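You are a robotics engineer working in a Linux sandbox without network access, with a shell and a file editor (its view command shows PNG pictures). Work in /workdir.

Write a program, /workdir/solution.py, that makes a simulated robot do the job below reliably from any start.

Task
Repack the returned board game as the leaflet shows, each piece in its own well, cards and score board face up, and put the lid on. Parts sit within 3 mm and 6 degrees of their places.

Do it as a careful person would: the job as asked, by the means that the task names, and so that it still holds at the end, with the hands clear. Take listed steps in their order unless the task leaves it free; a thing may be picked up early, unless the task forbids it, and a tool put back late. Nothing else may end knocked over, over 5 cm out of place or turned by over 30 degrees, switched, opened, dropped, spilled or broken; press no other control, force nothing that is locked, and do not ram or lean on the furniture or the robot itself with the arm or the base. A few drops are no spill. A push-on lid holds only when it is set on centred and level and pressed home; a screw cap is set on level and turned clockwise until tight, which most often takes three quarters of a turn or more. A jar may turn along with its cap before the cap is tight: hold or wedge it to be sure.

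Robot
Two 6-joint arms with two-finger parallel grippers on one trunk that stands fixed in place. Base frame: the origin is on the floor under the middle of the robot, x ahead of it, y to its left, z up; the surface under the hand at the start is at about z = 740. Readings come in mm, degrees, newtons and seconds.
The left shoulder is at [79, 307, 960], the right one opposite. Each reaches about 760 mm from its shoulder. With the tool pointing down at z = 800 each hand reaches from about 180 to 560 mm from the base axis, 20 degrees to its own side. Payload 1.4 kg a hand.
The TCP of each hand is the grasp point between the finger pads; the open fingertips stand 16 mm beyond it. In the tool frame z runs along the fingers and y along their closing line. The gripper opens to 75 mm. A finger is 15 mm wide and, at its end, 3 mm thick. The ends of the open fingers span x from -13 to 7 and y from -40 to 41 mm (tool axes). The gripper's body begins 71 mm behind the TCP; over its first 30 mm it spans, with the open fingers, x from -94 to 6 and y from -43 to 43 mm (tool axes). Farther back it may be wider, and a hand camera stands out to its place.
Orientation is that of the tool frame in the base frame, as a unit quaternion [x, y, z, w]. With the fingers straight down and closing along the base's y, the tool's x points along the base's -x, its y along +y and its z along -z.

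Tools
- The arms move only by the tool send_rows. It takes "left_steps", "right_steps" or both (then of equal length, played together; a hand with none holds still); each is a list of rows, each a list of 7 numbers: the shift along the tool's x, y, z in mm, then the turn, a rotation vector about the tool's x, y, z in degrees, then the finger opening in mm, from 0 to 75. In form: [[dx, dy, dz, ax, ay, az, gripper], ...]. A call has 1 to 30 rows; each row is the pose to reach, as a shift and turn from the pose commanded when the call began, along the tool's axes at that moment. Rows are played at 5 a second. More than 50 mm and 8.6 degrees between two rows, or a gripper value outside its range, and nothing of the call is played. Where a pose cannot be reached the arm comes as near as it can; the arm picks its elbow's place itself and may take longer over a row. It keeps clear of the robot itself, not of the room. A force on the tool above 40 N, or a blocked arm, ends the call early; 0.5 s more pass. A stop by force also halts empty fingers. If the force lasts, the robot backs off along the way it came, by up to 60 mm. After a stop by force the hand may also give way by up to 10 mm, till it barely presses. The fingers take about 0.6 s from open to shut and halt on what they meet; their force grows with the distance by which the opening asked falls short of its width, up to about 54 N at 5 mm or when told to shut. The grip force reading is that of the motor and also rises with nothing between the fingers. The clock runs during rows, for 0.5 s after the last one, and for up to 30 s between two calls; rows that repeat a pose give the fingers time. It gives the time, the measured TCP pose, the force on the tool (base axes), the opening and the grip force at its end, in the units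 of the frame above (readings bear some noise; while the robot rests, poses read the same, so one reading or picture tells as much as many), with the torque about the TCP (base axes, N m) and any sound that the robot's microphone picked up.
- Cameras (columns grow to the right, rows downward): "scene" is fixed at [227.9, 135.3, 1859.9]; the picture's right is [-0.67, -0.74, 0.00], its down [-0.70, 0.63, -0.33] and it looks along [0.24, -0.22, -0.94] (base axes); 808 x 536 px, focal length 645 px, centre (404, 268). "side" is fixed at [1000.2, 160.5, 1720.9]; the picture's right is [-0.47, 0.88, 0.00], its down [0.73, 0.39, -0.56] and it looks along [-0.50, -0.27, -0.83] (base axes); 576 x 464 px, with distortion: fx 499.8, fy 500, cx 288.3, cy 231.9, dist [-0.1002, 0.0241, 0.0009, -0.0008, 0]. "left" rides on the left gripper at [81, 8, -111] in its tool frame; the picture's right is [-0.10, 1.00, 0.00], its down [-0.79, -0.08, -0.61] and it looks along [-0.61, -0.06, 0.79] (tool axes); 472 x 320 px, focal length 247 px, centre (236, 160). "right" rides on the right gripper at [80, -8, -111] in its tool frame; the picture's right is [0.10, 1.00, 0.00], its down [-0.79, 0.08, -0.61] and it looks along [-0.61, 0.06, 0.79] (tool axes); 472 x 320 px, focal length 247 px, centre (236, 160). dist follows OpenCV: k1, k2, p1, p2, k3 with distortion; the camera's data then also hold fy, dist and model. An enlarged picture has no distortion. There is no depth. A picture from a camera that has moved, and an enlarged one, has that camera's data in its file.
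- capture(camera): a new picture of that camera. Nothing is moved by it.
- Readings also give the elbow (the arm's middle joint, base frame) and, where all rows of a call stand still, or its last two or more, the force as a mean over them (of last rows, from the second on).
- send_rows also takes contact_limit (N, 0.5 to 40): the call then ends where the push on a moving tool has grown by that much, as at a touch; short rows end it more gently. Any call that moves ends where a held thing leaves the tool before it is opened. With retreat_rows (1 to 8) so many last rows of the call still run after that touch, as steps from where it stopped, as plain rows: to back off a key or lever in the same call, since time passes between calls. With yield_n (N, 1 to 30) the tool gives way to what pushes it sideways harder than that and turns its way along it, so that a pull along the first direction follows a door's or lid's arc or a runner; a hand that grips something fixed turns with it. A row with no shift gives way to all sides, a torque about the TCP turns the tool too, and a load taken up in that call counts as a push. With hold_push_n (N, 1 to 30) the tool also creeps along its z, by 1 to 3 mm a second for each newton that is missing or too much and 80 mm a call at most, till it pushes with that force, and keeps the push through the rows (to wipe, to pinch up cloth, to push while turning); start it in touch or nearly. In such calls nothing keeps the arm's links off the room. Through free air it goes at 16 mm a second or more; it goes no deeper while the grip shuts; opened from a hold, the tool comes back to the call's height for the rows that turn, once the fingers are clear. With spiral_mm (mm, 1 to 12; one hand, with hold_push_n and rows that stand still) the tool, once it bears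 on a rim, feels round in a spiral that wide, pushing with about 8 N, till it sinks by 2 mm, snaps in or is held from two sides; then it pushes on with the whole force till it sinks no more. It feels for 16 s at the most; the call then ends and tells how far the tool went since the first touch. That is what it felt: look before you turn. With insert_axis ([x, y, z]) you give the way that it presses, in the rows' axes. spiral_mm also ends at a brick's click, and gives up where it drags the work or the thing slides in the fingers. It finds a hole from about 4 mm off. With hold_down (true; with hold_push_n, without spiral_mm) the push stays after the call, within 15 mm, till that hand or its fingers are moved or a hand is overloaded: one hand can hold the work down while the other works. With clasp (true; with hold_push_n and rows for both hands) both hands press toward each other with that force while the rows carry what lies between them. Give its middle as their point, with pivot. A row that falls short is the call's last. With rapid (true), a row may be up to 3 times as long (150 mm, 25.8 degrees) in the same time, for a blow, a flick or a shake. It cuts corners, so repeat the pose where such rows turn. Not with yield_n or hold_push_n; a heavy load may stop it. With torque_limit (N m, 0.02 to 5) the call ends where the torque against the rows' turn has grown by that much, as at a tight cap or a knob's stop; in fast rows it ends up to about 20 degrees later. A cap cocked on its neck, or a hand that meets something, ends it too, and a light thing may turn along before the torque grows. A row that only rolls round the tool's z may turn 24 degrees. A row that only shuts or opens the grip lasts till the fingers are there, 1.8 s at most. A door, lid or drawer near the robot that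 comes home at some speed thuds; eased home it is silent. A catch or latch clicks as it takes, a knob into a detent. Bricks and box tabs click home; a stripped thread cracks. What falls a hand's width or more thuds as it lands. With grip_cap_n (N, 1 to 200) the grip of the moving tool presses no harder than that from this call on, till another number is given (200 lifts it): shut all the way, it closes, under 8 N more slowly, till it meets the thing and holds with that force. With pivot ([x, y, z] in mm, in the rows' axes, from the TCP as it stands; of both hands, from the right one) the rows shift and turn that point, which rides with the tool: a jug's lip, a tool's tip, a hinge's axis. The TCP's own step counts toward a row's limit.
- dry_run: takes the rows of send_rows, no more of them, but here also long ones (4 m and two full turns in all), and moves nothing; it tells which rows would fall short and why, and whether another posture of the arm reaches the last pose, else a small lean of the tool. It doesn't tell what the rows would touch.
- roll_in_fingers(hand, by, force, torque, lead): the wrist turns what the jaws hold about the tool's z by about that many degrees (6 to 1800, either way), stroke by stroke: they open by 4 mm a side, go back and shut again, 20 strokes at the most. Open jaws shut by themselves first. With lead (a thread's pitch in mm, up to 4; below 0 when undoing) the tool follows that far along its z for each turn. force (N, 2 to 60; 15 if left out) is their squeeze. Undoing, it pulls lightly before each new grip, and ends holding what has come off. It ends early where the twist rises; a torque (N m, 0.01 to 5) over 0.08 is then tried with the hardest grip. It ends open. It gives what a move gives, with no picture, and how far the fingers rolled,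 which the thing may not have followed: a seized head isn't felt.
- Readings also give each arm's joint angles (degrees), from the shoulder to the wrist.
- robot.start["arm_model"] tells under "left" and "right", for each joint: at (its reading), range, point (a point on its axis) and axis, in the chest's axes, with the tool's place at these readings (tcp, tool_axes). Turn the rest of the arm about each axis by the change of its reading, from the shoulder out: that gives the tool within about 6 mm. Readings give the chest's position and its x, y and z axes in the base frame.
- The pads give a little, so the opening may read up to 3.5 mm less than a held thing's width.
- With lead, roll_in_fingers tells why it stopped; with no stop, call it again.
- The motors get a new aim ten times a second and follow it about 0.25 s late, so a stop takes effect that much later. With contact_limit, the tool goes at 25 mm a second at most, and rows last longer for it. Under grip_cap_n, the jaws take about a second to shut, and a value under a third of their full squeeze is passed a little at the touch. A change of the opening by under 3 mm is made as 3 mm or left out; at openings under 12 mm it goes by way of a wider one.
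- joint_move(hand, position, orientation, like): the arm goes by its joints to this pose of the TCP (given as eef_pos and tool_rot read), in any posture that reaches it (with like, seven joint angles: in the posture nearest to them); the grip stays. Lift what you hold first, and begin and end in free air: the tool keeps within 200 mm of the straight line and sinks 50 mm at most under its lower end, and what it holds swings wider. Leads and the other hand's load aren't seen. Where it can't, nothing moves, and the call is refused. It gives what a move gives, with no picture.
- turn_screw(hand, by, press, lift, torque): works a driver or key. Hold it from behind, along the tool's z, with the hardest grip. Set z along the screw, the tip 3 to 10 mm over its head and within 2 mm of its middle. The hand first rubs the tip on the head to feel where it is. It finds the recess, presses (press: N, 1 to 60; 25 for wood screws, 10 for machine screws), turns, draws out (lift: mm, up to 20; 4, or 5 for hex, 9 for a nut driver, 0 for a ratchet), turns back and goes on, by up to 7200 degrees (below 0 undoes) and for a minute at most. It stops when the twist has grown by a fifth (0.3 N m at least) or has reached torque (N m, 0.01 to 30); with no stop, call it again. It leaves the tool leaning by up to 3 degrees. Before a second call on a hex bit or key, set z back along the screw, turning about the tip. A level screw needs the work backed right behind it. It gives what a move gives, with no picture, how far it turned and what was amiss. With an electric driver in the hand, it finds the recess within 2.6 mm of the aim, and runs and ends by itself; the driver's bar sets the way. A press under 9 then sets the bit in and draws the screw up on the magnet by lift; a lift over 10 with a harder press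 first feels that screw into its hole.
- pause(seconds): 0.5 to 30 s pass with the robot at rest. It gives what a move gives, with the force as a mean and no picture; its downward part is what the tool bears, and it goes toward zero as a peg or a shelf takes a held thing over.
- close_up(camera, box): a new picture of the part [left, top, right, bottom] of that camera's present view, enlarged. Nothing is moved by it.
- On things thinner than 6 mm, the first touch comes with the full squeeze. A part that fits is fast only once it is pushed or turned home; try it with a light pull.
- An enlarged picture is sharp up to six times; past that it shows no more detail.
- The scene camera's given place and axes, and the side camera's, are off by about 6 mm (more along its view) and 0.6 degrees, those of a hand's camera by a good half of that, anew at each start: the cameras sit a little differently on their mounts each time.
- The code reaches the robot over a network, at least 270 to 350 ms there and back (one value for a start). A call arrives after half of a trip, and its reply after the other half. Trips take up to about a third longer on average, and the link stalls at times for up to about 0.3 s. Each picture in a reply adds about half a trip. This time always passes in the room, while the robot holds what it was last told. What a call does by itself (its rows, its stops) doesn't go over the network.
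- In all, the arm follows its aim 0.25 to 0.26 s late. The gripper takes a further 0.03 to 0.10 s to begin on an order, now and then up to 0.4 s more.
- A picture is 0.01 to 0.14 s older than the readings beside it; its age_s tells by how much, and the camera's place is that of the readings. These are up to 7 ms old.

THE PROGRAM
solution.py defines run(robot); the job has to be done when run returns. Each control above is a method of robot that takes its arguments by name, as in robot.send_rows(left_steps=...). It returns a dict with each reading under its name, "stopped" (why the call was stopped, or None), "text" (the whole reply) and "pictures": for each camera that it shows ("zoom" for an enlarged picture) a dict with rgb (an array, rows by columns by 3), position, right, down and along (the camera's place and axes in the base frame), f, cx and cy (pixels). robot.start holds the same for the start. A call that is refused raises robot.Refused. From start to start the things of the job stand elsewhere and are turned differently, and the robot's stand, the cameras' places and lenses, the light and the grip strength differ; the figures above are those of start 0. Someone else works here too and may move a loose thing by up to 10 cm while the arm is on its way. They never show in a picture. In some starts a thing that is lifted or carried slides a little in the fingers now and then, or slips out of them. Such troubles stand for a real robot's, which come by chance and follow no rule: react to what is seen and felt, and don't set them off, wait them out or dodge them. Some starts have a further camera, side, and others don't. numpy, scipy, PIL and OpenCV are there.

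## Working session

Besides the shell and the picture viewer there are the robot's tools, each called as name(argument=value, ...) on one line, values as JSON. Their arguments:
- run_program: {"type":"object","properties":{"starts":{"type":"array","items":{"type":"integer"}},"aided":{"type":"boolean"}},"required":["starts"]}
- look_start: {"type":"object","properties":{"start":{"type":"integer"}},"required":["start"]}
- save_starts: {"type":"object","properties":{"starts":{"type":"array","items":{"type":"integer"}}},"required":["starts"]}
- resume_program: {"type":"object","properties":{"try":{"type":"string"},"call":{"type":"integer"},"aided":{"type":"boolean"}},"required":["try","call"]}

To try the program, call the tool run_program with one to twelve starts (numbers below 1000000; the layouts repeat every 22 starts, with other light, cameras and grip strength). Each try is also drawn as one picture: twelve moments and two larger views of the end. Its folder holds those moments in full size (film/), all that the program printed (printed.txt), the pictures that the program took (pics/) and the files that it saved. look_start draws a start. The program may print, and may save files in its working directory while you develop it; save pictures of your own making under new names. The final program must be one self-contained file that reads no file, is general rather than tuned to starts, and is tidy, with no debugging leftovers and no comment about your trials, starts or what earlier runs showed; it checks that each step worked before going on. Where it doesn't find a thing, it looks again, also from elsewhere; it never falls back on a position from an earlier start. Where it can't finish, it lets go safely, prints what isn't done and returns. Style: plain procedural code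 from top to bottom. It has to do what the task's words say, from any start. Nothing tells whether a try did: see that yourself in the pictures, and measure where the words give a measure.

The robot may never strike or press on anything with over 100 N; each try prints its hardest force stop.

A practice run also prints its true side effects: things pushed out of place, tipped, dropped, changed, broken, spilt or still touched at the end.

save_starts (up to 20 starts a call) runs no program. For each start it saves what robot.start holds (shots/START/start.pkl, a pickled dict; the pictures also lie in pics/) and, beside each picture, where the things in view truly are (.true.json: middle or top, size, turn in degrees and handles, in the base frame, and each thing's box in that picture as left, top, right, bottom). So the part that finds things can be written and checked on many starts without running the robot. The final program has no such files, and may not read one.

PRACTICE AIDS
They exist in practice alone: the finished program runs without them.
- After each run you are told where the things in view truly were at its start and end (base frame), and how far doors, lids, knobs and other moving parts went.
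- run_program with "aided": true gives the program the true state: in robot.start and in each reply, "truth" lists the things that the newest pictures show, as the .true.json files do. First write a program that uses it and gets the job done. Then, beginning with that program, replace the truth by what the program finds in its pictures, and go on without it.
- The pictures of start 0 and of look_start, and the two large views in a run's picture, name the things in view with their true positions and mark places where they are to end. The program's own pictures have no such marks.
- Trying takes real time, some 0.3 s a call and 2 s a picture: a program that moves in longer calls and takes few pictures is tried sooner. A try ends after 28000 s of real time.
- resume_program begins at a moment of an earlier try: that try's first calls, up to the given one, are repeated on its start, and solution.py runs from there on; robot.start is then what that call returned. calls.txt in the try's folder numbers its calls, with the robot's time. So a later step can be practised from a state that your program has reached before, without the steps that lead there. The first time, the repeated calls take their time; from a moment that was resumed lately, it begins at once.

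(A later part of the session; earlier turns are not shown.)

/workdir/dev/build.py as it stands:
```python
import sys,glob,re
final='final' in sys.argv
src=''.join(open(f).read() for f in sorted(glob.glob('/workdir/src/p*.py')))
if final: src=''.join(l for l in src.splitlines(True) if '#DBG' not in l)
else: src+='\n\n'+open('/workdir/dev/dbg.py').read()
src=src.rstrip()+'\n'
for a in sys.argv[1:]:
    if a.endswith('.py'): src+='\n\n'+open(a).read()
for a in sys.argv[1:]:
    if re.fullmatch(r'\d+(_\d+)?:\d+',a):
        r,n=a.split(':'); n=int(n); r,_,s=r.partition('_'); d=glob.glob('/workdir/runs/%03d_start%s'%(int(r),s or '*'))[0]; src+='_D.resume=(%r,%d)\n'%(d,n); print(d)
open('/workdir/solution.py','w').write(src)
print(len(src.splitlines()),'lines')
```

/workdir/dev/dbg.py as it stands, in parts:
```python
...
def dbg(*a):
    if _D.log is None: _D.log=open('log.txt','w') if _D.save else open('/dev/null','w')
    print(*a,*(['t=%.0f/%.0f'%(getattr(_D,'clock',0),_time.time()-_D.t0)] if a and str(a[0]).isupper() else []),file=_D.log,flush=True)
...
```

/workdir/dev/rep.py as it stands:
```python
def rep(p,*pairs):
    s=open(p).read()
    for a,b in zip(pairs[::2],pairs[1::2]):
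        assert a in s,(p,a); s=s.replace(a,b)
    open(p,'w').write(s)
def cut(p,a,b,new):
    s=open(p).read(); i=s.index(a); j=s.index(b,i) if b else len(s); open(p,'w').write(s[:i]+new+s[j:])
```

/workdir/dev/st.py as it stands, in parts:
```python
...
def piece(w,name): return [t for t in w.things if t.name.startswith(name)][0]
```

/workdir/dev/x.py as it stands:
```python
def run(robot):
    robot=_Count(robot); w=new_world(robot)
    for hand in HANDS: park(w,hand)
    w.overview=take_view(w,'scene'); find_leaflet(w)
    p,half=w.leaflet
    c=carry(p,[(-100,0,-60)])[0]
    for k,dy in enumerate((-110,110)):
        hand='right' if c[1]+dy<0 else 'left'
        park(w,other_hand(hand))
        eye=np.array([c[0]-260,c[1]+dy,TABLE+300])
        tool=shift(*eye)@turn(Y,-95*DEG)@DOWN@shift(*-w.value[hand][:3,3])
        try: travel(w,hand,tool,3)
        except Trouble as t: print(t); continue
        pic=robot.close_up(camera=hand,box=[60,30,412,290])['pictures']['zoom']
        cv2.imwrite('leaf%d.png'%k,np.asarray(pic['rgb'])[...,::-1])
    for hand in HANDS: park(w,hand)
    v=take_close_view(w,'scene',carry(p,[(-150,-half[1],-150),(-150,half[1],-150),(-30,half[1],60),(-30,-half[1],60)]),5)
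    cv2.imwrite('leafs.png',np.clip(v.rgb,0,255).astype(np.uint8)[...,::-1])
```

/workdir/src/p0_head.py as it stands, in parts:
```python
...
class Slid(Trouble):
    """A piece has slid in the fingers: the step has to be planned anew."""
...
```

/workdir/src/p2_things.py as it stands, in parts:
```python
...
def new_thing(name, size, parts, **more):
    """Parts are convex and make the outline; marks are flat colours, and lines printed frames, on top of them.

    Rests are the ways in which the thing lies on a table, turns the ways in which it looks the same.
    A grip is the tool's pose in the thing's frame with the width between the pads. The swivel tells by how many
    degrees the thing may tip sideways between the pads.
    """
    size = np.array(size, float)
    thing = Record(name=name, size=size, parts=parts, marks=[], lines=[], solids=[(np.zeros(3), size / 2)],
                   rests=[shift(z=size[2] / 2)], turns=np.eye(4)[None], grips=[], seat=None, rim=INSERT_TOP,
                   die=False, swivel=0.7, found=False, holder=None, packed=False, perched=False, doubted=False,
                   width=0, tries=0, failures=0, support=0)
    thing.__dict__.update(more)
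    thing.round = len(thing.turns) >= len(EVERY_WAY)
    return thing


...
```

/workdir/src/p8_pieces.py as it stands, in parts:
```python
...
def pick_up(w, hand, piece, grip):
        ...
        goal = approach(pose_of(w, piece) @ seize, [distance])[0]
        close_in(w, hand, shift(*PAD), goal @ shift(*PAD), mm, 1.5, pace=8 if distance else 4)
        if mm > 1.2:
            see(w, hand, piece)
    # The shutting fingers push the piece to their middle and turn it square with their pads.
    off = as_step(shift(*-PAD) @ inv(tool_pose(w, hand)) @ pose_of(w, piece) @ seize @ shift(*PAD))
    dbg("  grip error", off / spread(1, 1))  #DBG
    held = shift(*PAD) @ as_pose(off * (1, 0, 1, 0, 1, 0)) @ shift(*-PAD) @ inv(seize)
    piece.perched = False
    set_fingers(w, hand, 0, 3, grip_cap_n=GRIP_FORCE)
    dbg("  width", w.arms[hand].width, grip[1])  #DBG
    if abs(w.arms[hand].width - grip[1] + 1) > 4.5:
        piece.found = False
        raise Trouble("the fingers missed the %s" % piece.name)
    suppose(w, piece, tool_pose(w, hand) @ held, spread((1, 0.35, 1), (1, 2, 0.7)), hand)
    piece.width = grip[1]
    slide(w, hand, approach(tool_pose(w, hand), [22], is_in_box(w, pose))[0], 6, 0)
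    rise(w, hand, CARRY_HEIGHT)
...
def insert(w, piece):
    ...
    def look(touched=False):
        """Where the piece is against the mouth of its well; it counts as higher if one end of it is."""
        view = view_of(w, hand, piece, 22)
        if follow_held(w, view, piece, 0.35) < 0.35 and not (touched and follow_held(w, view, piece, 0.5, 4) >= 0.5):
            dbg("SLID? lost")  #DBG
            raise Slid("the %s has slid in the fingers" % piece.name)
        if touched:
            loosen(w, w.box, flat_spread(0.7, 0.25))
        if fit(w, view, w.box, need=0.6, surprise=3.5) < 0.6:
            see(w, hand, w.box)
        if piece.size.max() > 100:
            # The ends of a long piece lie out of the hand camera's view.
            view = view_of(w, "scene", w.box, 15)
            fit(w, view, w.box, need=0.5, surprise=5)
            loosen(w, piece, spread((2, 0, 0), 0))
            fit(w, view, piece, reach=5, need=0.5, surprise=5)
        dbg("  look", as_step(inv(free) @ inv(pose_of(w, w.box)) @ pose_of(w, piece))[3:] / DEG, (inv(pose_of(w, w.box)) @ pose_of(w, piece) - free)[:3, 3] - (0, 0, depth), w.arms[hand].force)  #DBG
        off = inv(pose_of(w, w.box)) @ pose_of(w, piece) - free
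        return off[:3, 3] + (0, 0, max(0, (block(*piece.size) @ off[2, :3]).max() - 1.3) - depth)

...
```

```bash
cd /workdir && cat src/p6_search.py
```

```text
# ---------------------------------------------------------------- finding the things

WORK_MIDDLE, WORK_HALF = np.array([520.0, 0]), np.array([335.0, 640])
TILTS = [turn(Z, way) @ turn(Y, tilt * DEG) @ turn(Z, -way)
         for tilt, count in ((0, 1), (18, 6), (36, 9)) for way in around(count)]
LOOKOUTS = (("left", 560, 280), ("left", 330, 330), ("right", 600, -330), ("right", 330, -300),
            ("left", 420, 20), ("right", 640, -20), ("left", 700, 420))


def lying_ways(thing, rest, place, fineness, coarsest=15 * DEG):
    """Poses of a thing at rest at a place, turned every way that makes a difference."""
    upright = abs(rest[2, 2]) > 0.99
    if upright and thing.round:
        return on_table(*place[:2]) @ rest[None]
    span = 2 * np.pi / (len(thing.turns) if upright else len(thing.turns) // len(EVERY_WAY))
    step = min(fineness / thing.size.max(), coarsest)
    return on_table(*place[:2]) @ turn(Z, around(int(span / step), span)) @ rest


def is_taken(w, place):
    """Whether a thing that has been found already stands at a place."""
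    return any(gaps(np.r_[place[:2], pose[2, 3]], (pose, half)) < 4
               for pose, half in solids_of(w, [thing for thing in w.things if not thing.holder]))


def best_match(w, view, thing, rest, near, reach):
    """The score and the pose of a thing at rest within reach of a pose."""
    if thing.size.max() > 100:
        poses = shift(*near[:3, 3]) @ turn(Z, np.arange(-8, 9, 2) * DEG) @ shift(*-near[:3, 3]) @ near
    else:
        poses = lying_ways(thing, rest, near[:3, 3], 6)
    return match(w, view, thing, poses, reach)[0]


def tipping(thing, pose, other):
    """The least angle by which a thing has to be tipped from one pose to lie as in another."""
    return np.arccos(np.clip(((pose @ thing.turns)[:, 2, :3] @ other[2, :3]).max(), -1, 1))


def rest_of(thing, pose):
    """The way of lying on the table that is most like a pose."""
    return min(thing.rests, key=lambda rest: tipping(thing, pose, rest))


def is_on_mat(thing, pose):
    rest = rest_of(thing, pose)
    return pose[2, 3] < TABLE + rest[2, 3] + 4 and tipping(thing, pose, rest) < 8 * DEG


def is_in_box(w, pose):
    return w.box.found and gaps(pose[:3, 3], (pose_of(w, w.box), w.box.size / 2 + (0, 0, 50))) < 0


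def best_start(w, view, thing, starts, doubt, reach):
    """Takes a thing to be at that one of several poses from which most of its edges fit, and gives that fit's share."""
    results = []
    for start in starts:
        suppose(w, thing, start, doubt, thing.holder)
        share = fit(w, view, thing, reach=reach, need=np.inf, surprise=3)
        results.append((thing.support * share ** 0.3, share, start))
    _, share, start = max(results, key=lambda result: result[0])
    suppose(w, thing, start, doubt, thing.holder)
    return share


def settle_on(w, view, thing, matches):
    """Takes a thing to lie at that one of some matched poses where its edges fit best, unless that is doubtful."""
    score = max(score for score, _ in matches)
    starts = [pose for other, pose in matches if other > score - 0.15]
    best_start(w, view, thing, starts[0] @ turn(Z, around(2)) if thing is w.box else starts, flat_spread(6, 3), 5)
    pose, large = pose_of(w, thing), thing.size.max() > 100
    suppose(w, thing, pose, flat_spread(20, 10))
    if fit(w, view, thing, reach=4 if large else 2.5, need=0.4) < (0.4 if large else 0.5):
        suppose(w, thing, pose, flat_spread(5, 4))
        thing.found = large or score > 0.75


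def search(w, view, wanted):
    """Looks for things all over a picture, and takes a closer look at each likely place."""
    hints = [(score, thing, rest, pose) for thing in wanted for rest in thing.rests
             for poses in [lying_ways(thing, rest, WORK_MIDDLE, 20)]
             for score, pose in match(w, view, thing, poses, WORK_HALF, from_above=True) if score > 0.25]
    hints.sort(key=lambda hint: -hint[0] - hint[1].size.max() / 500)
    tried = []
    for _, thing, _, pose in hints:
        place = pose[:3, 3]
        if thing.found or is_taken(w, place) or any(thing is other and norm(place - at) < 12 for other, at in tried):
            continue
        large = thing.size.max() > 100
        rivals = {other.name: (other, near) for _, other, _, near in hints[::-1]
                  if not other.found and norm(near[:2, 3] - place[:2]) < 12 and (other.size.max() > 100) == large}
        tried += [(other, place) for other, _ in rivals.values()]
        close = take_close_view(w, view.camera, carry(pose, block(*thing.size)), 34)
        results = [(other, [best_match(w, close, other, rest, near, 14 if large else 24) for rest in other.rests])
                   for other, near in reversed(rivals.values())]
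        winner, matches = max(results, key=lambda result: max(score for score, _ in result[1]))
        dbg("search", view.camera, thing.name, place, "->", winner.name, [(o.name, [round(s, 2) for s, _ in m]) for o, m in results])  #DBG
        matches = [(score, pose) for score, pose in matches
                   if score > (0.4 if large else 0.56) and not is_taken(w, pose[:3, 3])]
        if matches:
            settle_on(w, close, winner, matches)


def table_colours(w, points):
    """The colours that the last overview shows at points of the table, and whether it shows them."""
    pixels = project(w.overview, carry(inv(w.value["scene"]), np.c_[points, np.full(len(points), TABLE)]))
    return sample(w.overview, pixels[None])[0], in_sight(w.overview, pixels, [], 1)


def find_leaflet(w):
    """Marks off the leaflet's stand: the large pale patch at the far side of the table."""
    grid = np.stack(np.meshgrid(np.arange(620, 900, 5.0), np.arange(-560, 560, 5.0), indexing="ij"), -1)
    rgb, seen = table_colours(w, grid.reshape(-1, 2))
    paper = (likeness(w.overview, rgb, "grey") > 0.5) & seen
    for pose, half in solids_of(w, w.things):
        paper &= gaps(np.c_[grid.reshape(-1, 2), np.full(len(rgb), pose[2, 3])], (pose, half)) > 8
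    paper = cv2.morphologyEx(paper.reshape(grid.shape[:2]).astype(np.uint8), cv2.MORPH_OPEN, np.ones((2, 2), np.uint8))
    count, labels, stats, _ = cv2.connectedComponentsWithStats(paper)
    w.leaflet = shift(870, 0, TABLE + 150), np.array([150.0, 400, 150])
    if count > 1 and stats[1:, cv2.CC_STAT_AREA].max() > 300:
        sheet = labels == 1 + stats[1:, cv2.CC_STAT_AREA].argmax()
        front = grid[sheet.argmax(0), np.arange(sheet.shape[1])][sheet.any(0)]
        slants = np.tan(np.arange(-25, 26) * DEG)
        slant = slants[np.argmin([np.mean(x - x.min()) for x in front[:, 0] - slants[:, None] * front[:, 1]])]
        axes = turn(Z, -np.arctan(slant))
        local = front @ axes[:2, :2]
        edge = np.percentile(local[:, 0], 20)
        low, high = local[local[:, 0] < edge + 40, 1].min(), local[local[:, 0] < edge + 40, 1].max()
        w.leaflet = axes @ shift(edge + 146, (low + high) / 2, TABLE + 150), np.array([150, (high - low) / 2 + 8, 150])


def still_there(w, thing):
    """Whether a thing lies where it did; a closer look decides where the overview shows the colour of the mat."""
    pose, view = pose_of(w, thing), w.overview
    outline = project(view, carry(inv(w.value["scene"]) @ pose, thing.parts[0][0]))
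    outline = outline[hull(outline)[0]]
    inside = np.vstack([outline.mean(0) + share * (outline - outline.mean(0)) for share in (0.3, 0.55, 0.8)])
    clear = in_sight(view, inside, hand_outlines(w, view), 4)
    mat = (likeness(view, sample(view, inside[None]), "mat") * clear).mean()
    dbg("  there", thing.name, round(float(mat), 2)) if mat > (0.25 if thing.size.max() > 100 else 0.45) else None  #DBG
    if mat < (0.25 if thing.size.max() > 100 else 0.45):
        return True
    return fit(w, view_of(w, "scene", thing, 20), thing, reach=5, need=0.5) >= 0.5


def survey(w):
    """Parks the arms, checks that the loose things are where they were, and looks for those that are not."""
    for hand in HANDS:
        park(w, hand)
    w.overview = take_view(w, "scene")
    loose = [thing for thing in w.things if not thing.packed and not thing.holder]
    for thing in loose:
        thing.found = thing.found and still_there(w, thing)
        if thing.die and not thing.found:
            thing.lines = []
    search(w, w.overview, [thing for thing in loose if not thing.found and not thing.doubted])
    follow_box(w)
    if w.leaflet is None:
        find_leaflet(w)
    if not w.calibrated and w.box.found:
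        calibrate(w)
    for piece in w.pieces:
        if w.box.found and not piece.found and pose_of(w, piece)[2, 3] > 0:
            search_near(w, piece, pose_of(w, piece)[:2, 3])
    for hand, x, y in LOOKOUTS:
        if all(thing.found for thing in loose):
            break
        park(w, other_hand(hand))
        if go_and_see(w, hand, np.array([x, y, TABLE]), (400, 460)):
            search(w, take_view(w, hand), [thing for thing in loose if not thing.found])
    for piece in w.pieces:
        piece.doubted = False
        for base in (w.box, w.lid, w.pieces[-1]):
            if w.box.found and base.found and not base.packed and not piece.found:
                search_near(w, piece, pose_of(w, base)[:2, 3])


def other_hand(hand):
    return "left" if hand == "right" else "right"


def follow_box(w):
    """Keeps the packed pieces with the box."""
    for piece in w.pieces:
        if piece.packed:
            suppose(w, piece, nearest_turn(piece, pose_of(w, w.box) @ piece.seat, pose_of(w, piece)), spread(1, 2))


def perches(piece, seat):
    """Poses in the box in which one side of a long piece rests on the rim of its well."""
    low, high = extent(piece, seat)
    poses = []
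    for quarter, length in enumerate(np.tile((high - low)[:2], 2)):
        if length > 40:
            foot = shift(*seat[:2, 3], low[2]) @ turn(Z, quarter * 90 * DEG) @ shift(-length / 2)
            poses.append(foot @ shift(2.5) @ turn(Y, -np.arcsin((piece.rim - low[2]) / length)) @ inv(foot) @ seat)
    return poses


def is_seated(w, camera, piece):
    """Looks whether a piece lies in its well; one that is seen to rest on the rim counts as found there.

    A die on its edge has much the same outline as one that lies flat, so its pips must show too.
    """
    seat = nearest_turn(piece, piece.seat, inv(pose_of(w, w.box)) @ pose_of(w, piece))
    view = take_close_view(w, camera, carry(pose_of(w, w.box) @ seat, block(*piece.size)), 14)
    fit(w, view, w.box, need=0.5, surprise=5)

    def share_at(pose, need=np.inf):
        suppose(w, piece, pose_of(w, w.box) @ pose, spread((1, 1, 0.7), (1, 1, 2)))
        return fit(w, view, piece, reach=3, need=need)

    # From above the two look much alike, so what was seen before has the benefit of the doubt.
    favour = -0.1 if piece.perched else 0.2
    start = max([seat] + perches(piece, seat), key=lambda pose: share_at(pose) + favour * (pose is seat))
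    share, piece.perched = share_at(start, 0.6), start is not seat
    piece.packed = share >= 0.6 and is_in_well(w, piece) and (not piece.die or read_pips(w, view, piece))
    piece.found = piece.packed or (piece.perched and share >= 0.6)
    dbg("SEAT", piece.name, piece.packed, round(share, 2), (inv(pose_of(w, w.box)) @ pose_of(w, piece) - seat)[:3, 3], "PERCH" * piece.perched)  #DBG
    return piece.packed


def is_in_well(w, piece):
    pose = inv(pose_of(w, w.box)) @ pose_of(w, piece)
    level = tipping(piece, pose, piece.seat) < min(5 * DEG, 5.6 / piece.size.max())
    return level and (np.abs(pose - piece.seat)[:3, 3] < (3, 3, 2)).all()


def look_from_new_side(w, point, sides):
    """Takes a hand's camera to see a point from another side than those in the list, and gives that hand."""
    options = []
    for hand in HANDS:
        tools, costs = viewpoints(w, hand, point, (200, 250, 330))
        eyes = (tools @ w.value[hand])[:, :3, 3]
        costs = costs + norm(eyes - point, axis=1) / 100 + w.arms[hand].parked + 3 * bool(held_by(w, hand))
        costs += sum(4 * ramp(norm(eyes - side, axis=1), 140, 40) for side in sides)
        options += [(cost, hand, tool, eye) for cost, tool, eye in zip(costs, tools, eyes)]
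    if not options:
        return None
    _, hand, tool, eye = cheapest(*options)
    sides.append(eye)
    take_over(w, hand)
    travel(w, hand, tool, 3)
    return hand


def is_explained(w, view, piece, pose):
    """Whether another piece shows a piece's colour where that would be in a picture."""
    to_camera = inv(camera_belief(w, view.camera)[0])
    pixel, own = project(view, (to_camera @ pose)[None, :3, 3]), piece.parts[0][1].replace("mint", "green")
    return any(outside(pixel, project(view, carry(to_camera @ pose_of(w, other), points)))[0] < 4
               for other in w.pieces if other.found and other is not piece
               for points, colour in other.parts + other.marks if colour and colour.replace("mint", "green") == own)


def search_near(w, piece, place):
    """Looks from close by for a piece that may lie anyhow about a place: in the box, or on another thing."""
    point, sides = np.r_[place, TABLE + INSERT_TOP], []
    by_box = norm(place - pose_of(w, w.box)[:2, 3]) < 150
    for _ in range(3):
        hand = look_from_new_side(w, point, sides)
        if not hand:
            return
        if by_box:
            see(w, hand, w.box)
            if is_seated(w, hand, piece) or piece.found:
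                return
        view = take_view(w, hand)
        hints = [hint for rest in piece.rests for hint in
                 match(w, view, piece, raised(lying_ways(piece, rest, place, 8), INSERT_TOP), 120, ground="any")]
        hints = [hint for hint in hints if hint[0] > 0.3 and not is_explained(w, view, piece, hint[1])]
        if not hints:
            continue
        _, pose = max(hints, key=lambda hint: hint[0])
        view = take_close_view(w, hand, carry(pose, block(*piece.size)), 18)
        level = np.concatenate([lying_ways(piece, rest, (0, 0), 8, 22 * DEG) for rest in piece.rests])
        level[:, :3, 3] = 0
        starts = [match(w, view, piece, shift(*pose[:3, 3]) @ tilt @ level, 14, True, ground="any")[0][1]
                  for tilt in TILTS]
        share = best_start(w, view, piece, starts, spread(14, 12), 3.5)
        dbg("NEAR", piece.name, round(_, 2), round(share, 2), pose_of(w, piece)[:3, 3], pose_of(w, piece)[:3, 2])  #DBG
        if share >= 0.55:
            fit(w, view, piece, reach=3.5)
            hand = look_from_new_side(w, pose_of(w, piece)[:3, 3], sides)
            if hand and by_box:
                see(w, hand, w.box)
            if hand and follow(w, view_of(w, hand, piece, 18), piece):
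                dbg("NEAR", piece.name, pose_of(w, piece)[:3, 3], pose_of(w, piece)[:3, 2])  #DBG
                if not is_in_well(w, piece) or is_seated(w, hand, piece) or piece.found:
                    return
        piece.found = False


# ---------------------------------------------------------------- measuring the robot's own errors

def calibrate(w):
    """Looks at the box from several postures of each arm, and at the fingertips."""
    views = []
    for hand in HANDS:
        middle = pose_of(w, w.box)[:3, 3] + (0, 0, 30)
        tools, cost = viewpoints(w, hand, middle, (270, 330, 400), (-18, 0, 18), 48)
        if not len(tools):
            continue
        joints = true_joints(w, hand, tools) * (2, 1, 1, 1, 1.5, 0.6)
        chosen = [int(np.argmin(cost))]
        while len(chosen) < 6:
            chosen.append(int(np.argmax(norm(joints[:, None] - joints[chosen], axis=2).min(1) - 0.4 * cost)))
        for k in chosen[:1] + sorted(chosen[1:], key=lambda k: joints[k, 5]):
            try:
                travel(w, hand, tools[k], 3)
            except Trouble:
                continue
            view = take_view(w, hand)
            score, start = best_match(w, view, w.box, np.eye(4), pose_of(w, w.box), 45)
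            if score > 0.2 and fit(w, view, w.box, start, 7, 0.6) >= 0.6:
                views.append((view, w.arms[hand].lead))
        park(w, hand)
    if len(views) < 4:
        w.box.found = False
        raise Trouble("the hands do not see the box where it was")
    # The first fits began far from the truth, so the same pictures are weighed once more.
    known = {thing.name: pose_of(w, thing) for thing in w.things if thing.found}
    w.cov = w.first_cov.copy()
    for thing in w.things:
        if thing.found:
            suppose(w, thing, known[thing.name], flat_spread(10, 3))
    for view, lead in views:
        note_joints(w, view.camera, view.joints)
        w.arms[view.camera].lead = lead
        fit(w, view, w.box, reach=5, need=0.6)
    for hand in HANDS:
        note_joints(w, hand, PARKED)
        measure_fingers(w, hand)
    fit(w, view_of(w, "scene", w.box, 20), w.box, reach=6, need=0.6)
    w.calibrated = True


def measure_fingers(w, hand):
    """Finds where the camera sits on the hand, from the fingertips in its pictures."""
    for y in (300, 200, 400):
        travel(w, hand, on_table(330, y * HANDS[hand]) @ shift(z=170) @ DOWN)
        shares = []
        for opening in (70, 30):
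            set_fingers(w, hand, opening, 3)
            pieces = hand_pieces(w.arms[hand].width + 0.2)
            tips = new_thing(None, (40, 40, 40), list(zip(pieces, ("dark", "dark", None, None))), holder=hand)
            view = take_close_view(w, hand, carry(tool_pose(w, hand), np.vstack(pieces[:2])), 8)
            shares.append(fit(w, view, tips, reach=9, need=0.7))
        if min(shares) >= 0.7:
            break
    park(w, hand)
```

```bash
cd /workdir && cat > dev/e.py <<'EOF'
from rep import *
rep('src/p2_things.py', "width=0, tries=0, failures=0, support=0)", "width=0, tries=0, failures=0, alarms=0, support=0)")
rep('src/p8_pieces.py', """    piece.perched = False
    set_fingers""", """    piece.perched, piece.alarms = False, 0
    set_fingers""")
rep('src/p8_pieces.py', """            dbg("SLID? lost")  #DBG
            raise Slid("the %s has slid in the fingers" % piece.name)
""", """            dbg("SLID? lost")  #DBG
            # A dark piece is hard to tell from the mouth of its well; in the end the look from higher up has to do.
            piece.alarms += 1
            if piece.alarms <= 2:
                raise Slid("the %s has slid in the fingers" % piece.name)
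""")
EOF
python dev/e.py; grep -n "== state" runs/059_start127/log.txt | sed -n 8,16p; python dev/build.py 59_127:298
```

```text
219:== state 246
247:== state 262
251:== state 269
277:== state 298
303:== state 326
329:== state 355
417:== state 429
420:== state 436
508:== state 514
/workdir/runs/059_start127
2630 lines
```

```bash
cd /workdir && cat dev/stop.py; echo "_STOP='red pawn'" > dev/x.py; python dev/build.py dev/stop.py dev/x.py 59_127:355
```

```text
_old_pack=pack
def pack(w,piece):
    if piece.name==_STOP: raise SystemExit
    return _old_pack(w,piece)
/workdir/runs/059_start127
2639 lines
```

resume_program(try="059_start127", call=355)

```text
start 127: the program ran to its end; ended at 662 s after 48 calls; force stops 0; side effects: none; picture: runs/061_start127/film.png
truly, at the start (base frame, mm): blue game box middle [367.0, -105.0, 764.0], turned -176.0 degrees; game pawn middle [371.0, 92.0, 756.0], turned 12.0 degrees; game pawn middle [485.0, 182.0, 756.0], turned -90.0 degrees; game pawn middle [509.0, 400.0, 756.0], turned 33.0 degrees; game pawn middle [687.0, 315.0, 756.0], turned 107.0 degrees; game die middle [581.0, 435.0, 749.0], turned -102.0 degrees; game die middle [417.0, 313.0, 749.0], turned 108.0 degrees; sand timer middle [347.0, 47.0, 775.0], turned 155.0 degrees; token tub middle [547.0, 64.0, 753.0], turned -79.0 degrees; card pack middle [629.0, -71.0, 749.0], turned 77.0 degrees; card pack middle [639.0, 141.0, 749.0], turned 46.0 degrees; score board middle [607.0, -209.0, 746.0], turned -17.0 degrees; picture lid middle [589.0, -393.0, 756.0], turned -165.0 degrees
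truly, at the end (base frame, mm): blue game box middle [303.0, -38.0, 764.0], turned -90.0 degrees; game pawn middle [260.0, 47.0, 761.0], turned -93.0 degrees; game pawn middle [485.0, 182.0, 756.0], turned -90.0 degrees; game pawn middle [509.0, 400.0, 756.0], turned 33.0 degrees; game pawn middle [687.0, 315.0, 756.0], turned 107.0 degrees; game die middle [252.0, -120.0, 762.0], turned -1.0 degrees; game die middle [253.0, -85.0, 762.0], turned 179.0 degrees; sand timer middle [286.0, -101.0, 761.0], turned 0.0 degrees; token tub middle [335.0, -116.0, 759.0], turned -153.0 degrees; card pack middle [334.0, 25.0, 763.0], turned -91.0 degrees; card pack middle [335.0, -52.0, 763.0], turned 90.0 degrees; score board middle [607.0, -209.0, 746.0], turned -17.0 degrees; picture lid middle [589.0, -393.0, 756.0], turned -165.0 degrees
```

```bash
cd /workdir && python dev/build.py && grep -n "SLID\|look\|SEAT\|TROUBLE" runs/061_start127/log.txt | cut -c1-160
```

```text
2629 lines
19:  look [-0.46 -0.1   0.72] [-0.54 -1.14  1.66] [-3.   3.9  1.2]
22:  look [-2.4  -0.76  0.73] [-1.3  -1.34  1.17] [ 3.4 -5.3 -2.7]
25:  look [0.97 0.92 0.97] [-0.09  0.92  2.71] [-0.8  1.4  2.3]
28:SLID? lost
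39:  look [-0.28  0.5   0.47] [-0.38 -0.01  2.35] [-4.  5.  1.]
43:  look [0.86 0.73 0.47] [-1.29 -1.28 -7.55] [-1.7  1.6  2.6]
47:SEAT green pawn True 0.86 [ 1.13  0.83 -0.22]  t=661/227
```

run_program(starts=[132,133,134,135,136,137,138,139,140,141,142])

```text
start 132: the program ran to its end; ended at 1199 s after 740 calls; force stops 0; side effects: none; picture: runs/062_start132/film.png
truly, at the start (base frame, mm): blue game box middle [520.0, -90.0, 764.0], turned -90.0 degrees; game pawn middle [540.0, 180.0, 756.0], turned 149.0 degrees; game pawn middle [454.0, 135.0, 756.0], turned -132.0 degrees; game pawn middle [630.0, 105.0, 756.0], turned -15.0 degrees; game pawn middle [590.0, 267.0, 756.0], turned -69.0 degrees; game die middle [345.0, -62.0, 749.0], turned 5.0 degrees; game die middle [477.0, -233.0, 749.0], turned -30.0 degrees; sand timer middle [536.0, 254.0, 775.0], turned -60.0 degrees; token tub middle [538.0, 127.0, 753.0], turned 75.0 degrees; card pack middle [653.0, -49.0, 749.0], turned 141.0 degrees; card pack middle [455.0, 295.0, 749.0], turned 108.0 degrees; score board middle [288.0, -284.0, 746.0], turned -58.0 degrees; picture lid middle [549.0, -427.0, 756.0], turned 106.0 degrees
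truly, at the end (base frame, mm): blue game box middle [313.0, 2.0, 764.0], turned 92.0 degrees; game pawn middle [359.0, -83.0, 761.0], turned 164.0 degrees; game pawn middle [358.0, -51.0, 761.0], turned 124.0 degrees; game pawn middle [358.0, -21.0, 761.0], turned -102.0 degrees; game pawn middle [356.0, 12.0, 761.0], turned -23.0 degrees; game die middle [360.0, 85.0, 762.0], turned 2.0 degrees; game die middle [363.0, 49.0, 762.0], turned 2.0 degrees; sand timer middle [328.0, 64.0, 761.0], turned -178.0 degrees; token tub middle [279.0, 80.0, 759.0], turned -104.0 degrees; card pack middle [282.0, -63.0, 763.0], turned 91.0 degrees; score board middle [281.0, 2.0, 778.0], turned 91.0 degrees; picture lid middle [314.0, 1.0, 774.0], turned 91.0 degrees
Trouble: the timer has not settled in its well.
Trouble: the timer is no longer in its well.
The game is packed and its lid is on.

start 133: the program ran to its end; ended at 1236 s after 704 calls; force stops 0; side effects: none; picture: runs/062_start133/film.png
truly, at the start (base frame, mm): blue game box middle [589.0, -66.0, 764.0], turned 178.0 degrees; game pawn middle [493.0, 323.0, 756.0], turned -146.0 degrees; game pawn middle [466.0, 66.0, 756.0], turned -167.0 degrees; game pawn middle [551.0, 193.0, 756.0], turned -96.0 degrees; game pawn middle [425.0, 7.0, 756.0], turned 152.0 degrees; game die middle [361.0, -154.0, 749.0], turned -4.0 degrees; game die middle [425.0, -74.0, 749.0], turned -136.0 degrees; sand timer middle [475.0, 167.0, 775.0], turned -161.0 degrees; token tub middle [576.0, 67.0, 753.0], turned 150.0 degrees; card pack middle [542.0, 437.0, 749.0], turned -44.0 degrees; card pack middle [428.0, 227.0, 749.0], turned -173.0 degrees; score board middle [455.0, -330.0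, 746.0], turned 73.0 degrees; picture lid middle [681.0, -441.0, 756.0], turned -60.0 degrees
truly, at the end (base frame, mm): blue game box middle [318.0, 0.0, 764.0], turned -90.0 degrees; game pawn middle [274.0, 86.0, 761.0], turned -102.0 degrees; game pawn middle [275.0, 55.0, 761.0], turned 75.0 degrees; game pawn middle [275.0, 24.0, 761.0], turned -7.0 degrees; game pawn middle [274.0, -7.0, 761.0], turned 79.0 degrees; game die middle [268.0, -47.0, 762.0], turned 0.0 degrees; game die middle [269.0, -83.0, 762.0], turned -90.0 degrees; sand timer middle [301.0, -62.0, 761.0], turned -1.0 degrees; token tub middle [350.0, -79.0, 759.0], turned -32.0 degrees; card pack middle [350.0, 63.0, 763.0], turned 90.0 degrees; card pack middle [349.0, -14.0, 763.0], turned 90.0 degrees; score board middle [349.0, 1.0, 778.0], turned -90.0 degrees; picture lid middle [320.0, 0.0, 774.0], turned -90.0 degrees
The game is packed and its lid is on.

start 134: the program ran to its end; ended at 1060 s after 625 calls; force stops 0; side effects: none; picture: runs/062_start134/film.png
truly, at the start (base frame, mm): blue game box middle [590.0, -19.0, 764.0], turned 9.0 degrees; game pawn middle [365.0, -33.0, 756.0], turned -90.0 degrees; game pawn middle [364.0, 92.0, 756.0], turned -20.0 degrees; game pawn middle [487.0, 165.0, 756.0], turned -88.0 degrees; game pawn middle [548.0, 345.0, 756.0], turned -122.0 degrees; game die middle [367.0, 153.0, 749.0], turned 139.0 degrees; game die middle [601.0, 190.0, 749.0], turned -24.0 degrees; sand timer middle [640.0, 141.0, 775.0], turned 146.0 degrees; token tub middle [403.0, -158.0, 753.0], turned 50.0 degrees; card pack middle [585.0, 291.0, 749.0], turned -2.0 degrees; card pack middle [283.0, 330.0, 749.0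], turned 130.0 degrees; score board middle [360.0, -309.0, 746.0], turned 91.0 degrees; picture lid middle [577.0, -255.0, 756.0], turned -77.0 degrees
truly, at the end (base frame, mm): blue game box middle [315.0, -1.0, 764.0], turned -89.0 degrees; game pawn middle [270.0, 53.0, 761.0], turned -80.0 degrees; game pawn middle [270.0, 22.0, 761.0], turned 138.0 degrees; game pawn middle [272.0, -10.0, 761.0], turned -78.0 degrees; game die middle [266.0, -48.0, 762.0], turned 90.0 degrees; game die middle [266.0, -85.0, 762.0], turned -179.0 degrees; sand timer middle [298.0, -64.0, 761.0], turned 1.0 degrees; token tub middle [348.0, -80.0, 759.0], turned 155.0 degrees; card pack middle [345.0, 64.0, 763.0], turned -89.0 degrees; card pack middle [346.0, -14.0, 763.0], turned 91.0 degrees; score board middle [346.0, 0.0, 778.0], turned -89.0 degrees; picture lid middle [316.0, -1.0, 774.0], turned -89.0 degrees
The game is packed and its lid is on.

start 135: the program ran to its end; ended at 1032 s after 644 calls; force stops 0; side effects: none; picture: runs/062_start135/film.png
truly, at the start (base frame, mm): blue game box middle [338.0, -15.0, 764.0], turned -162.0 degrees; game pawn middle [341.0, 225.0, 756.0], turned 65.0 degrees; game pawn middle [588.0, 23.0, 756.0], turned -6.0 degrees; game pawn middle [435.0, 197.0, 756.0], turned 122.0 degrees; game pawn middle [492.0, 369.0, 756.0], turned 156.0 degrees; game die middle [558.0, 286.0, 749.0], turned 107.0 degrees; game die middle [483.0, 273.0, 749.0], turned 56.0 degrees; sand timer middle [292.0, 355.0, 775.0], turned -19.0 degrees; token tub middle [614.0, 321.0, 753.0], turned 31.0 degrees; card pack middle [656.0, 28.0, 749.0], turned 31.0 degrees; card pack middle [502.0, 445.0, 749.0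], turned -164.0 degrees; score board middle [278.0, -187.0, 746.0], turned 172.0 degrees; picture lid middle [571.0, -168.0, 756.0], turned -87.0 degrees
truly, at the end (base frame, mm): blue game box middle [311.0, -12.0, 764.0], turned -91.0 degrees; game pawn middle [269.0, 75.0, 761.0], turned 137.0 degrees; game pawn middle [268.0, 44.0, 761.0], turned -80.0 degrees; game pawn middle [268.0, 13.0, 761.0], turned 48.0 degrees; game pawn middle [267.0, -18.0, 761.0], turned 81.0 degrees; game die middle [259.0, -92.0, 762.0], turned -1.0 degrees; game die middle [259.0, -56.0, 762.0], turned -1.0 degrees; sand timer middle [293.0, -72.0, 761.0], turned 179.0 degrees; token tub middle [341.0, -89.0, 759.0], turned -75.0 degrees; card pack middle [344.0, 52.0, 763.0], turned -91.0 degrees; card pack middle [342.0, -26.0, 763.0], turned 89.0 degrees; score board middle [341.0, -12.0, 778.0], turned -91.0 degrees; picture lid middle [312.0, -12.0, 774.0], turned -91.0 degrees
The game is packed and its lid is on.

start 136: the program ran to its end; ended at 1082 s after 664 calls; force stops 0; side effects: none; picture: runs/062_start136/film.png
truly, at the start (base frame, mm): blue game box middle [462.0, -142.0, 764.0], turned -175.0 degrees; game pawn middle [605.0, 222.0, 756.0], turned -88.0 degrees; game pawn middle [470.0, 172.0, 756.0], turned 140.0 degrees; game pawn middle [552.0, 95.0, 756.0], turned 69.0 degrees; game pawn middle [525.0, 182.0, 756.0], turned 174.0 degrees; game die middle [679.0, -136.0, 749.0], turned -84.0 degrees; game die middle [629.0, -34.0, 749.0], turned 159.0 degrees; sand timer middle [428.0, 38.0, 775.0], turned 66.0 degrees; token tub middle [291.0, -64.0, 753.0], turned 128.0 degrees; card pack middle [514.0, 288.0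, 749.0], turned 63.0 degrees; card pack middle [335.0, 261.0, 749.0], turned -159.0 degrees; score board middle [392.0, -364.0, 746.0], turned -50.0 degrees; picture lid middle [594.0, -375.0, 756.0], turned -80.0 degrees
truly, at the end (base frame, mm): blue game box middle [317.0, -38.0, 764.0], turned -89.0 degrees; game pawn middle [271.0, 46.0, 761.0], turned 110.0 degrees; game pawn middle [271.0, 16.0, 761.0], turned 67.0 degrees; game pawn middle [273.0, -15.0, 761.0], turned 27.0 degrees; game pawn middle [273.0, -46.0, 761.0], turned -127.0 degrees; game die middle [268.0, -85.0, 762.0], turned 1.0 degrees; game die middle [269.0, -121.0, 762.0], turned 91.0 degrees; sand timer middle [301.0, -101.0, 761.0], turned -179.0 degrees; token tub middle [351.0, -116.0, 759.0], turned 55.0 degrees; card pack middle [347.0, 27.0, 763.0], turned -88.0 degrees; card pack middle [349.0, -51.0, 763.0], turned -89.0 degrees; score board middle [348.0, -38.0, 778.0], turned -88.0 degrees; picture lid middle [317.0, -38.0, 774.0], turned -89.0 degrees
The game is packed and its lid is on.

start 137: the program ran to its end; ended at 1125 s after 759 calls; force stops 0; side effects: none; picture: runs/062_start137/film.png
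truly, at the start (base frame, mm): blue game box middle [460.0, 24.0, 764.0], turned -174.0 degrees; game pawn middle [640.0, 166.0, 756.0], turned 39.0 degrees; game pawn middle [556.0, 210.0, 756.0], turned -7.0 degrees; game pawn middle [664.0, 309.0, 756.0], turned 54.0 degrees; game pawn middle [402.0, 301.0, 756.0], turned -106.0 degrees; game die middle [461.0, 216.0, 749.0], turned 132.0 degrees; game die middle [474.0, 167.0, 749.0], turned -23.0 degrees; sand timer middle [590.0, 408.0, 775.0], turned 32.0 degrees; token tub middle [625.0, 224.0, 753.0], turned 102.0 degrees; card pack middle [390.0, 184.0, 749.0], turned 48.0 degrees; card pack middle [533.0, 341.0, 749.0], turned 83.0 degrees; score board middle [352.0, -128.0, 746.0], turned 10.0 degrees; picture lid middle [586.0, -270.0, 756.0], turned -98.0 degrees
truly, at the end (base frame, mm): blue game box middle [319.0, 6.0, 764.0], turned 91.0 degrees; game pawn middle [363.0, -80.0, 761.0], turned 42.0 degrees; game pawn middle [361.0, -47.0, 761.0], turned 8.0 degrees; game pawn middle [361.0, -16.0, 761.0], turned -50.0 degrees; game pawn middle [360.0, 15.0, 761.0], turned 151.0 degrees; game die middle [368.0, 52.0, 762.0], turned -180.0 degrees; game die middle [367.0, 88.0, 762.0], turned -89.0 degrees; sand timer middle [334.0, 68.0, 761.0], turned 1.0 degrees; token tub middle [285.0, 84.0, 759.0], turned -106.0 degrees; card pack middle [288.0, -58.0, 763.0], turned -89.0 degrees; card pack middle [286.0, 19.0, 763.0], turned 91.0 degrees; score board middle [415.0, -277.0, 763.0], turned 0.0 degrees; picture lid middle [586.0, -270.0, 756.0], turned -98.0 degrees
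Trouble: the score board is not where it was.
Trouble: the purple card pack is not held so that it can go into its well.
Trouble: the score board is not where it was.
Trouble: the score board is not where it was.
Trouble: the score board is not where it was.
Trouble: the score board is not where it was.
Trouble: the score board is not where it was.
Trouble: the score board is not where it was.
Trouble: the score board is not where it was.
Not done: score board, lid.

start 138: the program ran to its end; ended at 1259 s after 769 calls; force stops 0; side effects: none; picture: runs/062_start138/film.png
truly, at the start (base frame, mm): blue game box middle [372.0, -287.0, 764.0], turned -81.0 degrees; game pawn middle [362.0, -112.0, 756.0], turned -17.0 degrees; game pawn middle [521.0, 123.0, 756.0], turned 120.0 degrees; game pawn middle [503.0, 59.0, 756.0], turned -139.0 degrees; game pawn middle [691.0, 314.0, 756.0], turned 8.0 degrees; game die middle [452.0, 58.0, 749.0], turned 158.0 degrees; game die middle [414.0, 156.0, 749.0], turned 163.0 degrees; sand timer middle [279.0, 95.0, 775.0], turned 60.0 degrees; token tub middle [653.0, -84.0, 753.0], turned 166.0 degrees; card pack middle [540.0, -44.0, 749.0], turned 20.0 degrees; card pack middle [662.0, 228.0, 749.0], turned 80.0 degrees; score board middle [473.0, -489.0, 746.0], turned 175.0 degrees; picture lid middle [716.0, -501.0, 756.0], turned 61.0 degrees
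truly, at the end (base frame, mm): blue game box middle [315.0, -50.0, 764.0], turned 90.0 degrees; game pawn middle [358.0, -135.0, 761.0], turned 42.0 degrees; game pawn middle [357.0, -103.0, 761.0], turned -136.0 degrees; game pawn middle [358.0, -72.0, 761.0], turned -170.0 degrees; game pawn middle [357.0, -41.0, 761.0], turned -95.0 degrees; game die middle [364.0, -4.0, 762.0], turned -180.0 degrees; game die middle [364.0, 33.0, 762.0], turned -90.0 degrees; sand timer middle [332.0, 13.0, 761.0], turned 1.0 degrees; token tub middle [282.0, 29.0, 759.0], turned -165.0 degrees; card pack middle [283.0, -114.0, 763.0], turned 91.0 degrees; card pack middle [282.0, -36.0, 763.0], turned -90.0 degrees; score board middle [283.0, -49.0, 778.0], turned 90.0 degrees; picture lid middle [316.0, -51.0, 774.0], turned 90.0 degrees
Trouble: the second die is not where it was.
The game is packed and its lid is on.

start 139: the program ran to its end; ended at 1948 s after 1198 calls; force stops 0; side effects: none; picture: runs/062_start139/film.png
truly, at the start (base frame, mm): blue game box middle [580.0, -120.0, 764.0], turned 167.0 degrees; game pawn middle [546.0, 90.0, 756.0], turned 152.0 degrees; game pawn middle [377.0, -43.0, 756.0], turned 109.0 degrees; game pawn middle [434.0, 143.0, 756.0], turned 149.0 degrees; game pawn middle [383.0, 257.0, 756.0], turned -129.0 degrees; game die middle [463.0, 36.0, 749.0], turned 137.0 degrees; game die middle [408.0, -157.0, 749.0], turned -93.0 degrees; sand timer middle [515.0, 17.0, 775.0], turned 14.0 degrees; token tub middle [382.0, 142.0, 753.0], turned 11.0 degrees; card pack middle [662.0, 82.0, 749.0], turned -130.0 degrees; card pack middle [520.0, 385.0, 749.0], turned 15.0 degrees; score board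 middle [302.0, -349.0, 746.0], turned -73.0 degrees; picture lid middle [579.0, -392.0, 756.0], turned -84.0 degrees
truly, at the end (base frame, mm): blue game box middle [323.0, -4.0, 764.0], turned -91.0 degrees; game pawn middle [280.0, 81.0, 761.0], turned -149.0 degrees; game pawn middle [280.0, 50.0, 761.0], turned 64.0 degrees; game pawn middle [279.0, 20.0, 761.0], turned 90.0 degrees; game pawn middle [279.0, -12.0, 761.0], turned -175.0 degrees; game die middle [272.0, -85.0, 762.0], turned 89.0 degrees; sand timer middle [305.0, -65.0, 761.0], turned 179.0 degrees; token tub middle [355.0, -82.0, 759.0], turned 26.0 degrees; card pack middle [355.0, 59.0, 763.0], turned 90.0 degrees; card pack middle [353.0, -20.0, 763.0], turned -91.0 degrees; score board middle [354.0, -5.0, 778.0], turned -91.0 degrees; picture lid middle [323.0, -4.0, 774.0], turned -90.0 degrees
Trouble: a move ended early: stopped in row 4 (left hand): the held thing left the tool; the commanded pose is now the measured one.
Trouble: the purple card pack is not seen in the fingers.
Trouble: a move ended early: stopped in row 1 (left hand): the held thing left the tool; the commanded pose is now the measured one.
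Trouble: a move ended early: stopped in row 4 (right hand): the held thing left the tool; the commanded pose is now the measured one.
Trouble: the score board has not settled in its well.
Trouble: the orange card pack is no longer in its well.
Trouble: the box is not where it was.
Trouble: the box is not where it was.
Trouble: the tub is not where it was.
The game is packed and its lid is on.

start 140: the program ran to its end; ended at 1232 s after 730 calls; force stops 0; side effects: none; picture: runs/062_start140/film.png
truly, at the start (base frame, mm): blue game box middle [445.0, -60.0, 764.0], turned 97.0 degrees; game pawn middle [583.0, 184.0, 756.0], turned 167.0 degrees; game pawn middle [692.0, -50.0, 756.0], turned 78.0 degrees; game pawn middle [321.0, 244.0, 756.0], turned 61.0 degrees; game pawn middle [550.0, 344.0, 756.0], turned -32.0 degrees; game die middle [561.0, 35.0, 749.0], turned 149.0 degrees; game die middle [499.0, 180.0, 749.0], turned 27.0 degrees; sand timer middle [288.0, -34.0, 775.0], turned -89.0 degrees; token tub middle [601.0, 97.0, 753.0], turned 121.0 degrees; card pack middle [395.0, 155.0, 749.0], turned 148.0 degrees; card pack middle [659.0, 225.0, 749.0], turned -31.0 degrees; score board middle [337.0, -287.0, 746.0], turned -136.0 degrees; picture lid middle [564.0, -336.0, 756.0], turned -72.0 degrees
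truly, at the end (base frame, mm): blue game box middle [320.0, -3.0, 764.0], turned -91.0 degrees; game pawn middle [279.0, 84.0, 761.0], turned 0.0 degrees; game pawn middle [279.0, 51.0, 761.0], turned 151.0 degrees; game pawn middle [277.0, 22.0, 761.0], turned -13.0 degrees; game pawn middle [277.0, -10.0, 761.0], turned 162.0 degrees; game die middle [270.0, -48.0, 762.0], turned -2.0 degrees; game die middle [269.0, -83.0, 762.0], turned -1.0 degrees; sand timer middle [302.0, -64.0, 761.0], turned -1.0 degrees; token tub middle [350.0, -83.0, 759.0], turned -150.0 degrees; card pack middle [353.0, 60.0, 763.0], turned 89.0 degrees; card pack middle [351.0, -17.0, 763.0], turned -91.0 degrees; score board middle [351.0, -5.0, 778.0], turned -91.0 degrees; picture lid middle [322.0, -4.0, 774.0], turned -91.0 degrees
The game is packed and its lid is on.

start 141: the program ran to its end; ended at 1166 s after 721 calls; force stops 0; side effects: none; picture: runs/062_start141/film.png
truly, at the start (base frame, mm): blue game box middle [393.0, 31.0, 764.0], turned -175.0 degrees; game pawn middle [366.0, 202.0, 756.0], turned -149.0 degrees; game pawn middle [677.0, -60.0, 756.0], turned 75.0 degrees; game pawn middle [553.0, 308.0, 756.0], turned -80.0 degrees; game pawn middle [510.0, 334.0, 756.0], turned 179.0 degrees; game die middle [613.0, -94.0, 749.0], turned 61.0 degrees; game die middle [550.0, 86.0, 749.0], turned 12.0 degrees; sand timer middle [582.0, 147.0, 775.0], turned -61.0 degrees; token tub middle [648.0, 221.0, 753.0], turned -4.0 degrees; card pack middle [459.0, 257.0, 749.0], turned 21.0 degrees; card pack middle [247.0, 327.0, 749.0], turned 78.0 degrees; score board middle [312.0, -215.0, 746.0], turned 1.0 degrees; picture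 lid middle [582.0, -299.0, 756.0], turned -102.0 degrees
truly, at the end (base frame, mm): blue game box middle [314.0, -5.0, 764.0], turned -90.0 degrees; game pawn middle [271.0, 81.0, 761.0], turned -164.0 degrees; game pawn middle [270.0, 48.0, 761.0], turned 150.0 degrees; game pawn middle [271.0, 18.0, 761.0], turned -50.0 degrees; game pawn middle [271.0, -13.0, 761.0], turned 46.0 degrees; game die middle [263.0, -51.0, 762.0], turned 90.0 degrees; game die middle [263.0, -86.0, 762.0], turned 0.0 degrees; sand timer middle [296.0, -67.0, 761.0], turned 0.0 degrees; token tub middle [344.0, -82.0, 759.0], turned -78.0 degrees; card pack middle [345.0, 59.0, 763.0], turned -90.0 degrees; card pack middle [346.0, -19.0, 763.0], turned -90.0 degrees; score board middle [344.0, -6.0, 778.0], turned -90.0 degrees; picture lid middle [314.0, -5.0, 774.0], turned -90.0 degrees
Trouble: the tub is not seen in the fingers.
The game is packed and its lid is on.

start 142: the program ran to its end; ended at 1066 s after 632 calls; force stops 0; side effects: none; picture: runs/062_start142/film.png
truly, at the start (base frame, mm): blue game box middle [470.0, -142.0, 764.0], turned 42.0 degrees; game pawn middle [437.0, 148.0, 756.0], turned 125.0 degrees; game pawn middle [253.0, 137.0, 756.0], turned 3.0 degrees; game pawn middle [513.0, 27.0, 756.0], turned 54.0 degrees; game pawn middle [376.0, 306.0, 756.0], turned -91.0 degrees; game die middle [440.0, 50.0, 749.0], turned 127.0 degrees; game die middle [464.0, 191.0, 749.0], turned 163.0 degrees; sand timer middle [647.0, 234.0, 775.0], turned -30.0 degrees; token tub middle [423.0, 359.0, 753.0], turned 83.0 degrees; card pack middle [664.0, -36.0, 749.0], turned -175.0 degrees; card pack middle [550.0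, 179.0, 749.0], turned -80.0 degrees; score board middle [441.0, -396.0, 746.0], turned -76.0 degrees; picture lid middle [704.0, -444.0, 756.0], turned 15.0 degrees
truly, at the end (base frame, mm): blue game box middle [319.0, 0.0, 764.0], turned 90.0 degrees; game pawn middle [361.0, -85.0, 761.0], turned -176.0 degrees; game pawn middle [362.0, -53.0, 761.0], turned 124.0 degrees; game pawn middle [362.0, -24.0, 761.0], turned 145.0 degrees; game pawn middle [362.0, 9.0, 761.0], turned 180.0 degrees; game die middle [368.0, 46.0, 762.0], turned 90.0 degrees; game die middle [368.0, 82.0, 762.0], turned 90.0 degrees; sand timer middle [336.0, 63.0, 761.0], turned 0.0 degrees; token tub middle [287.0, 79.0, 759.0], turned 51.0 degrees; card pack middle [287.0, -64.0, 763.0], turned -91.0 degrees; card pack middle [287.0, 15.0, 763.0], turned 90.0 degrees; score board middle [287.0, -1.0, 778.0], turned 89.0 degrees; picture lid middle [319.0, -1.0, 774.0], turned 90.0 degrees
The game is packed and its lid is on.
```

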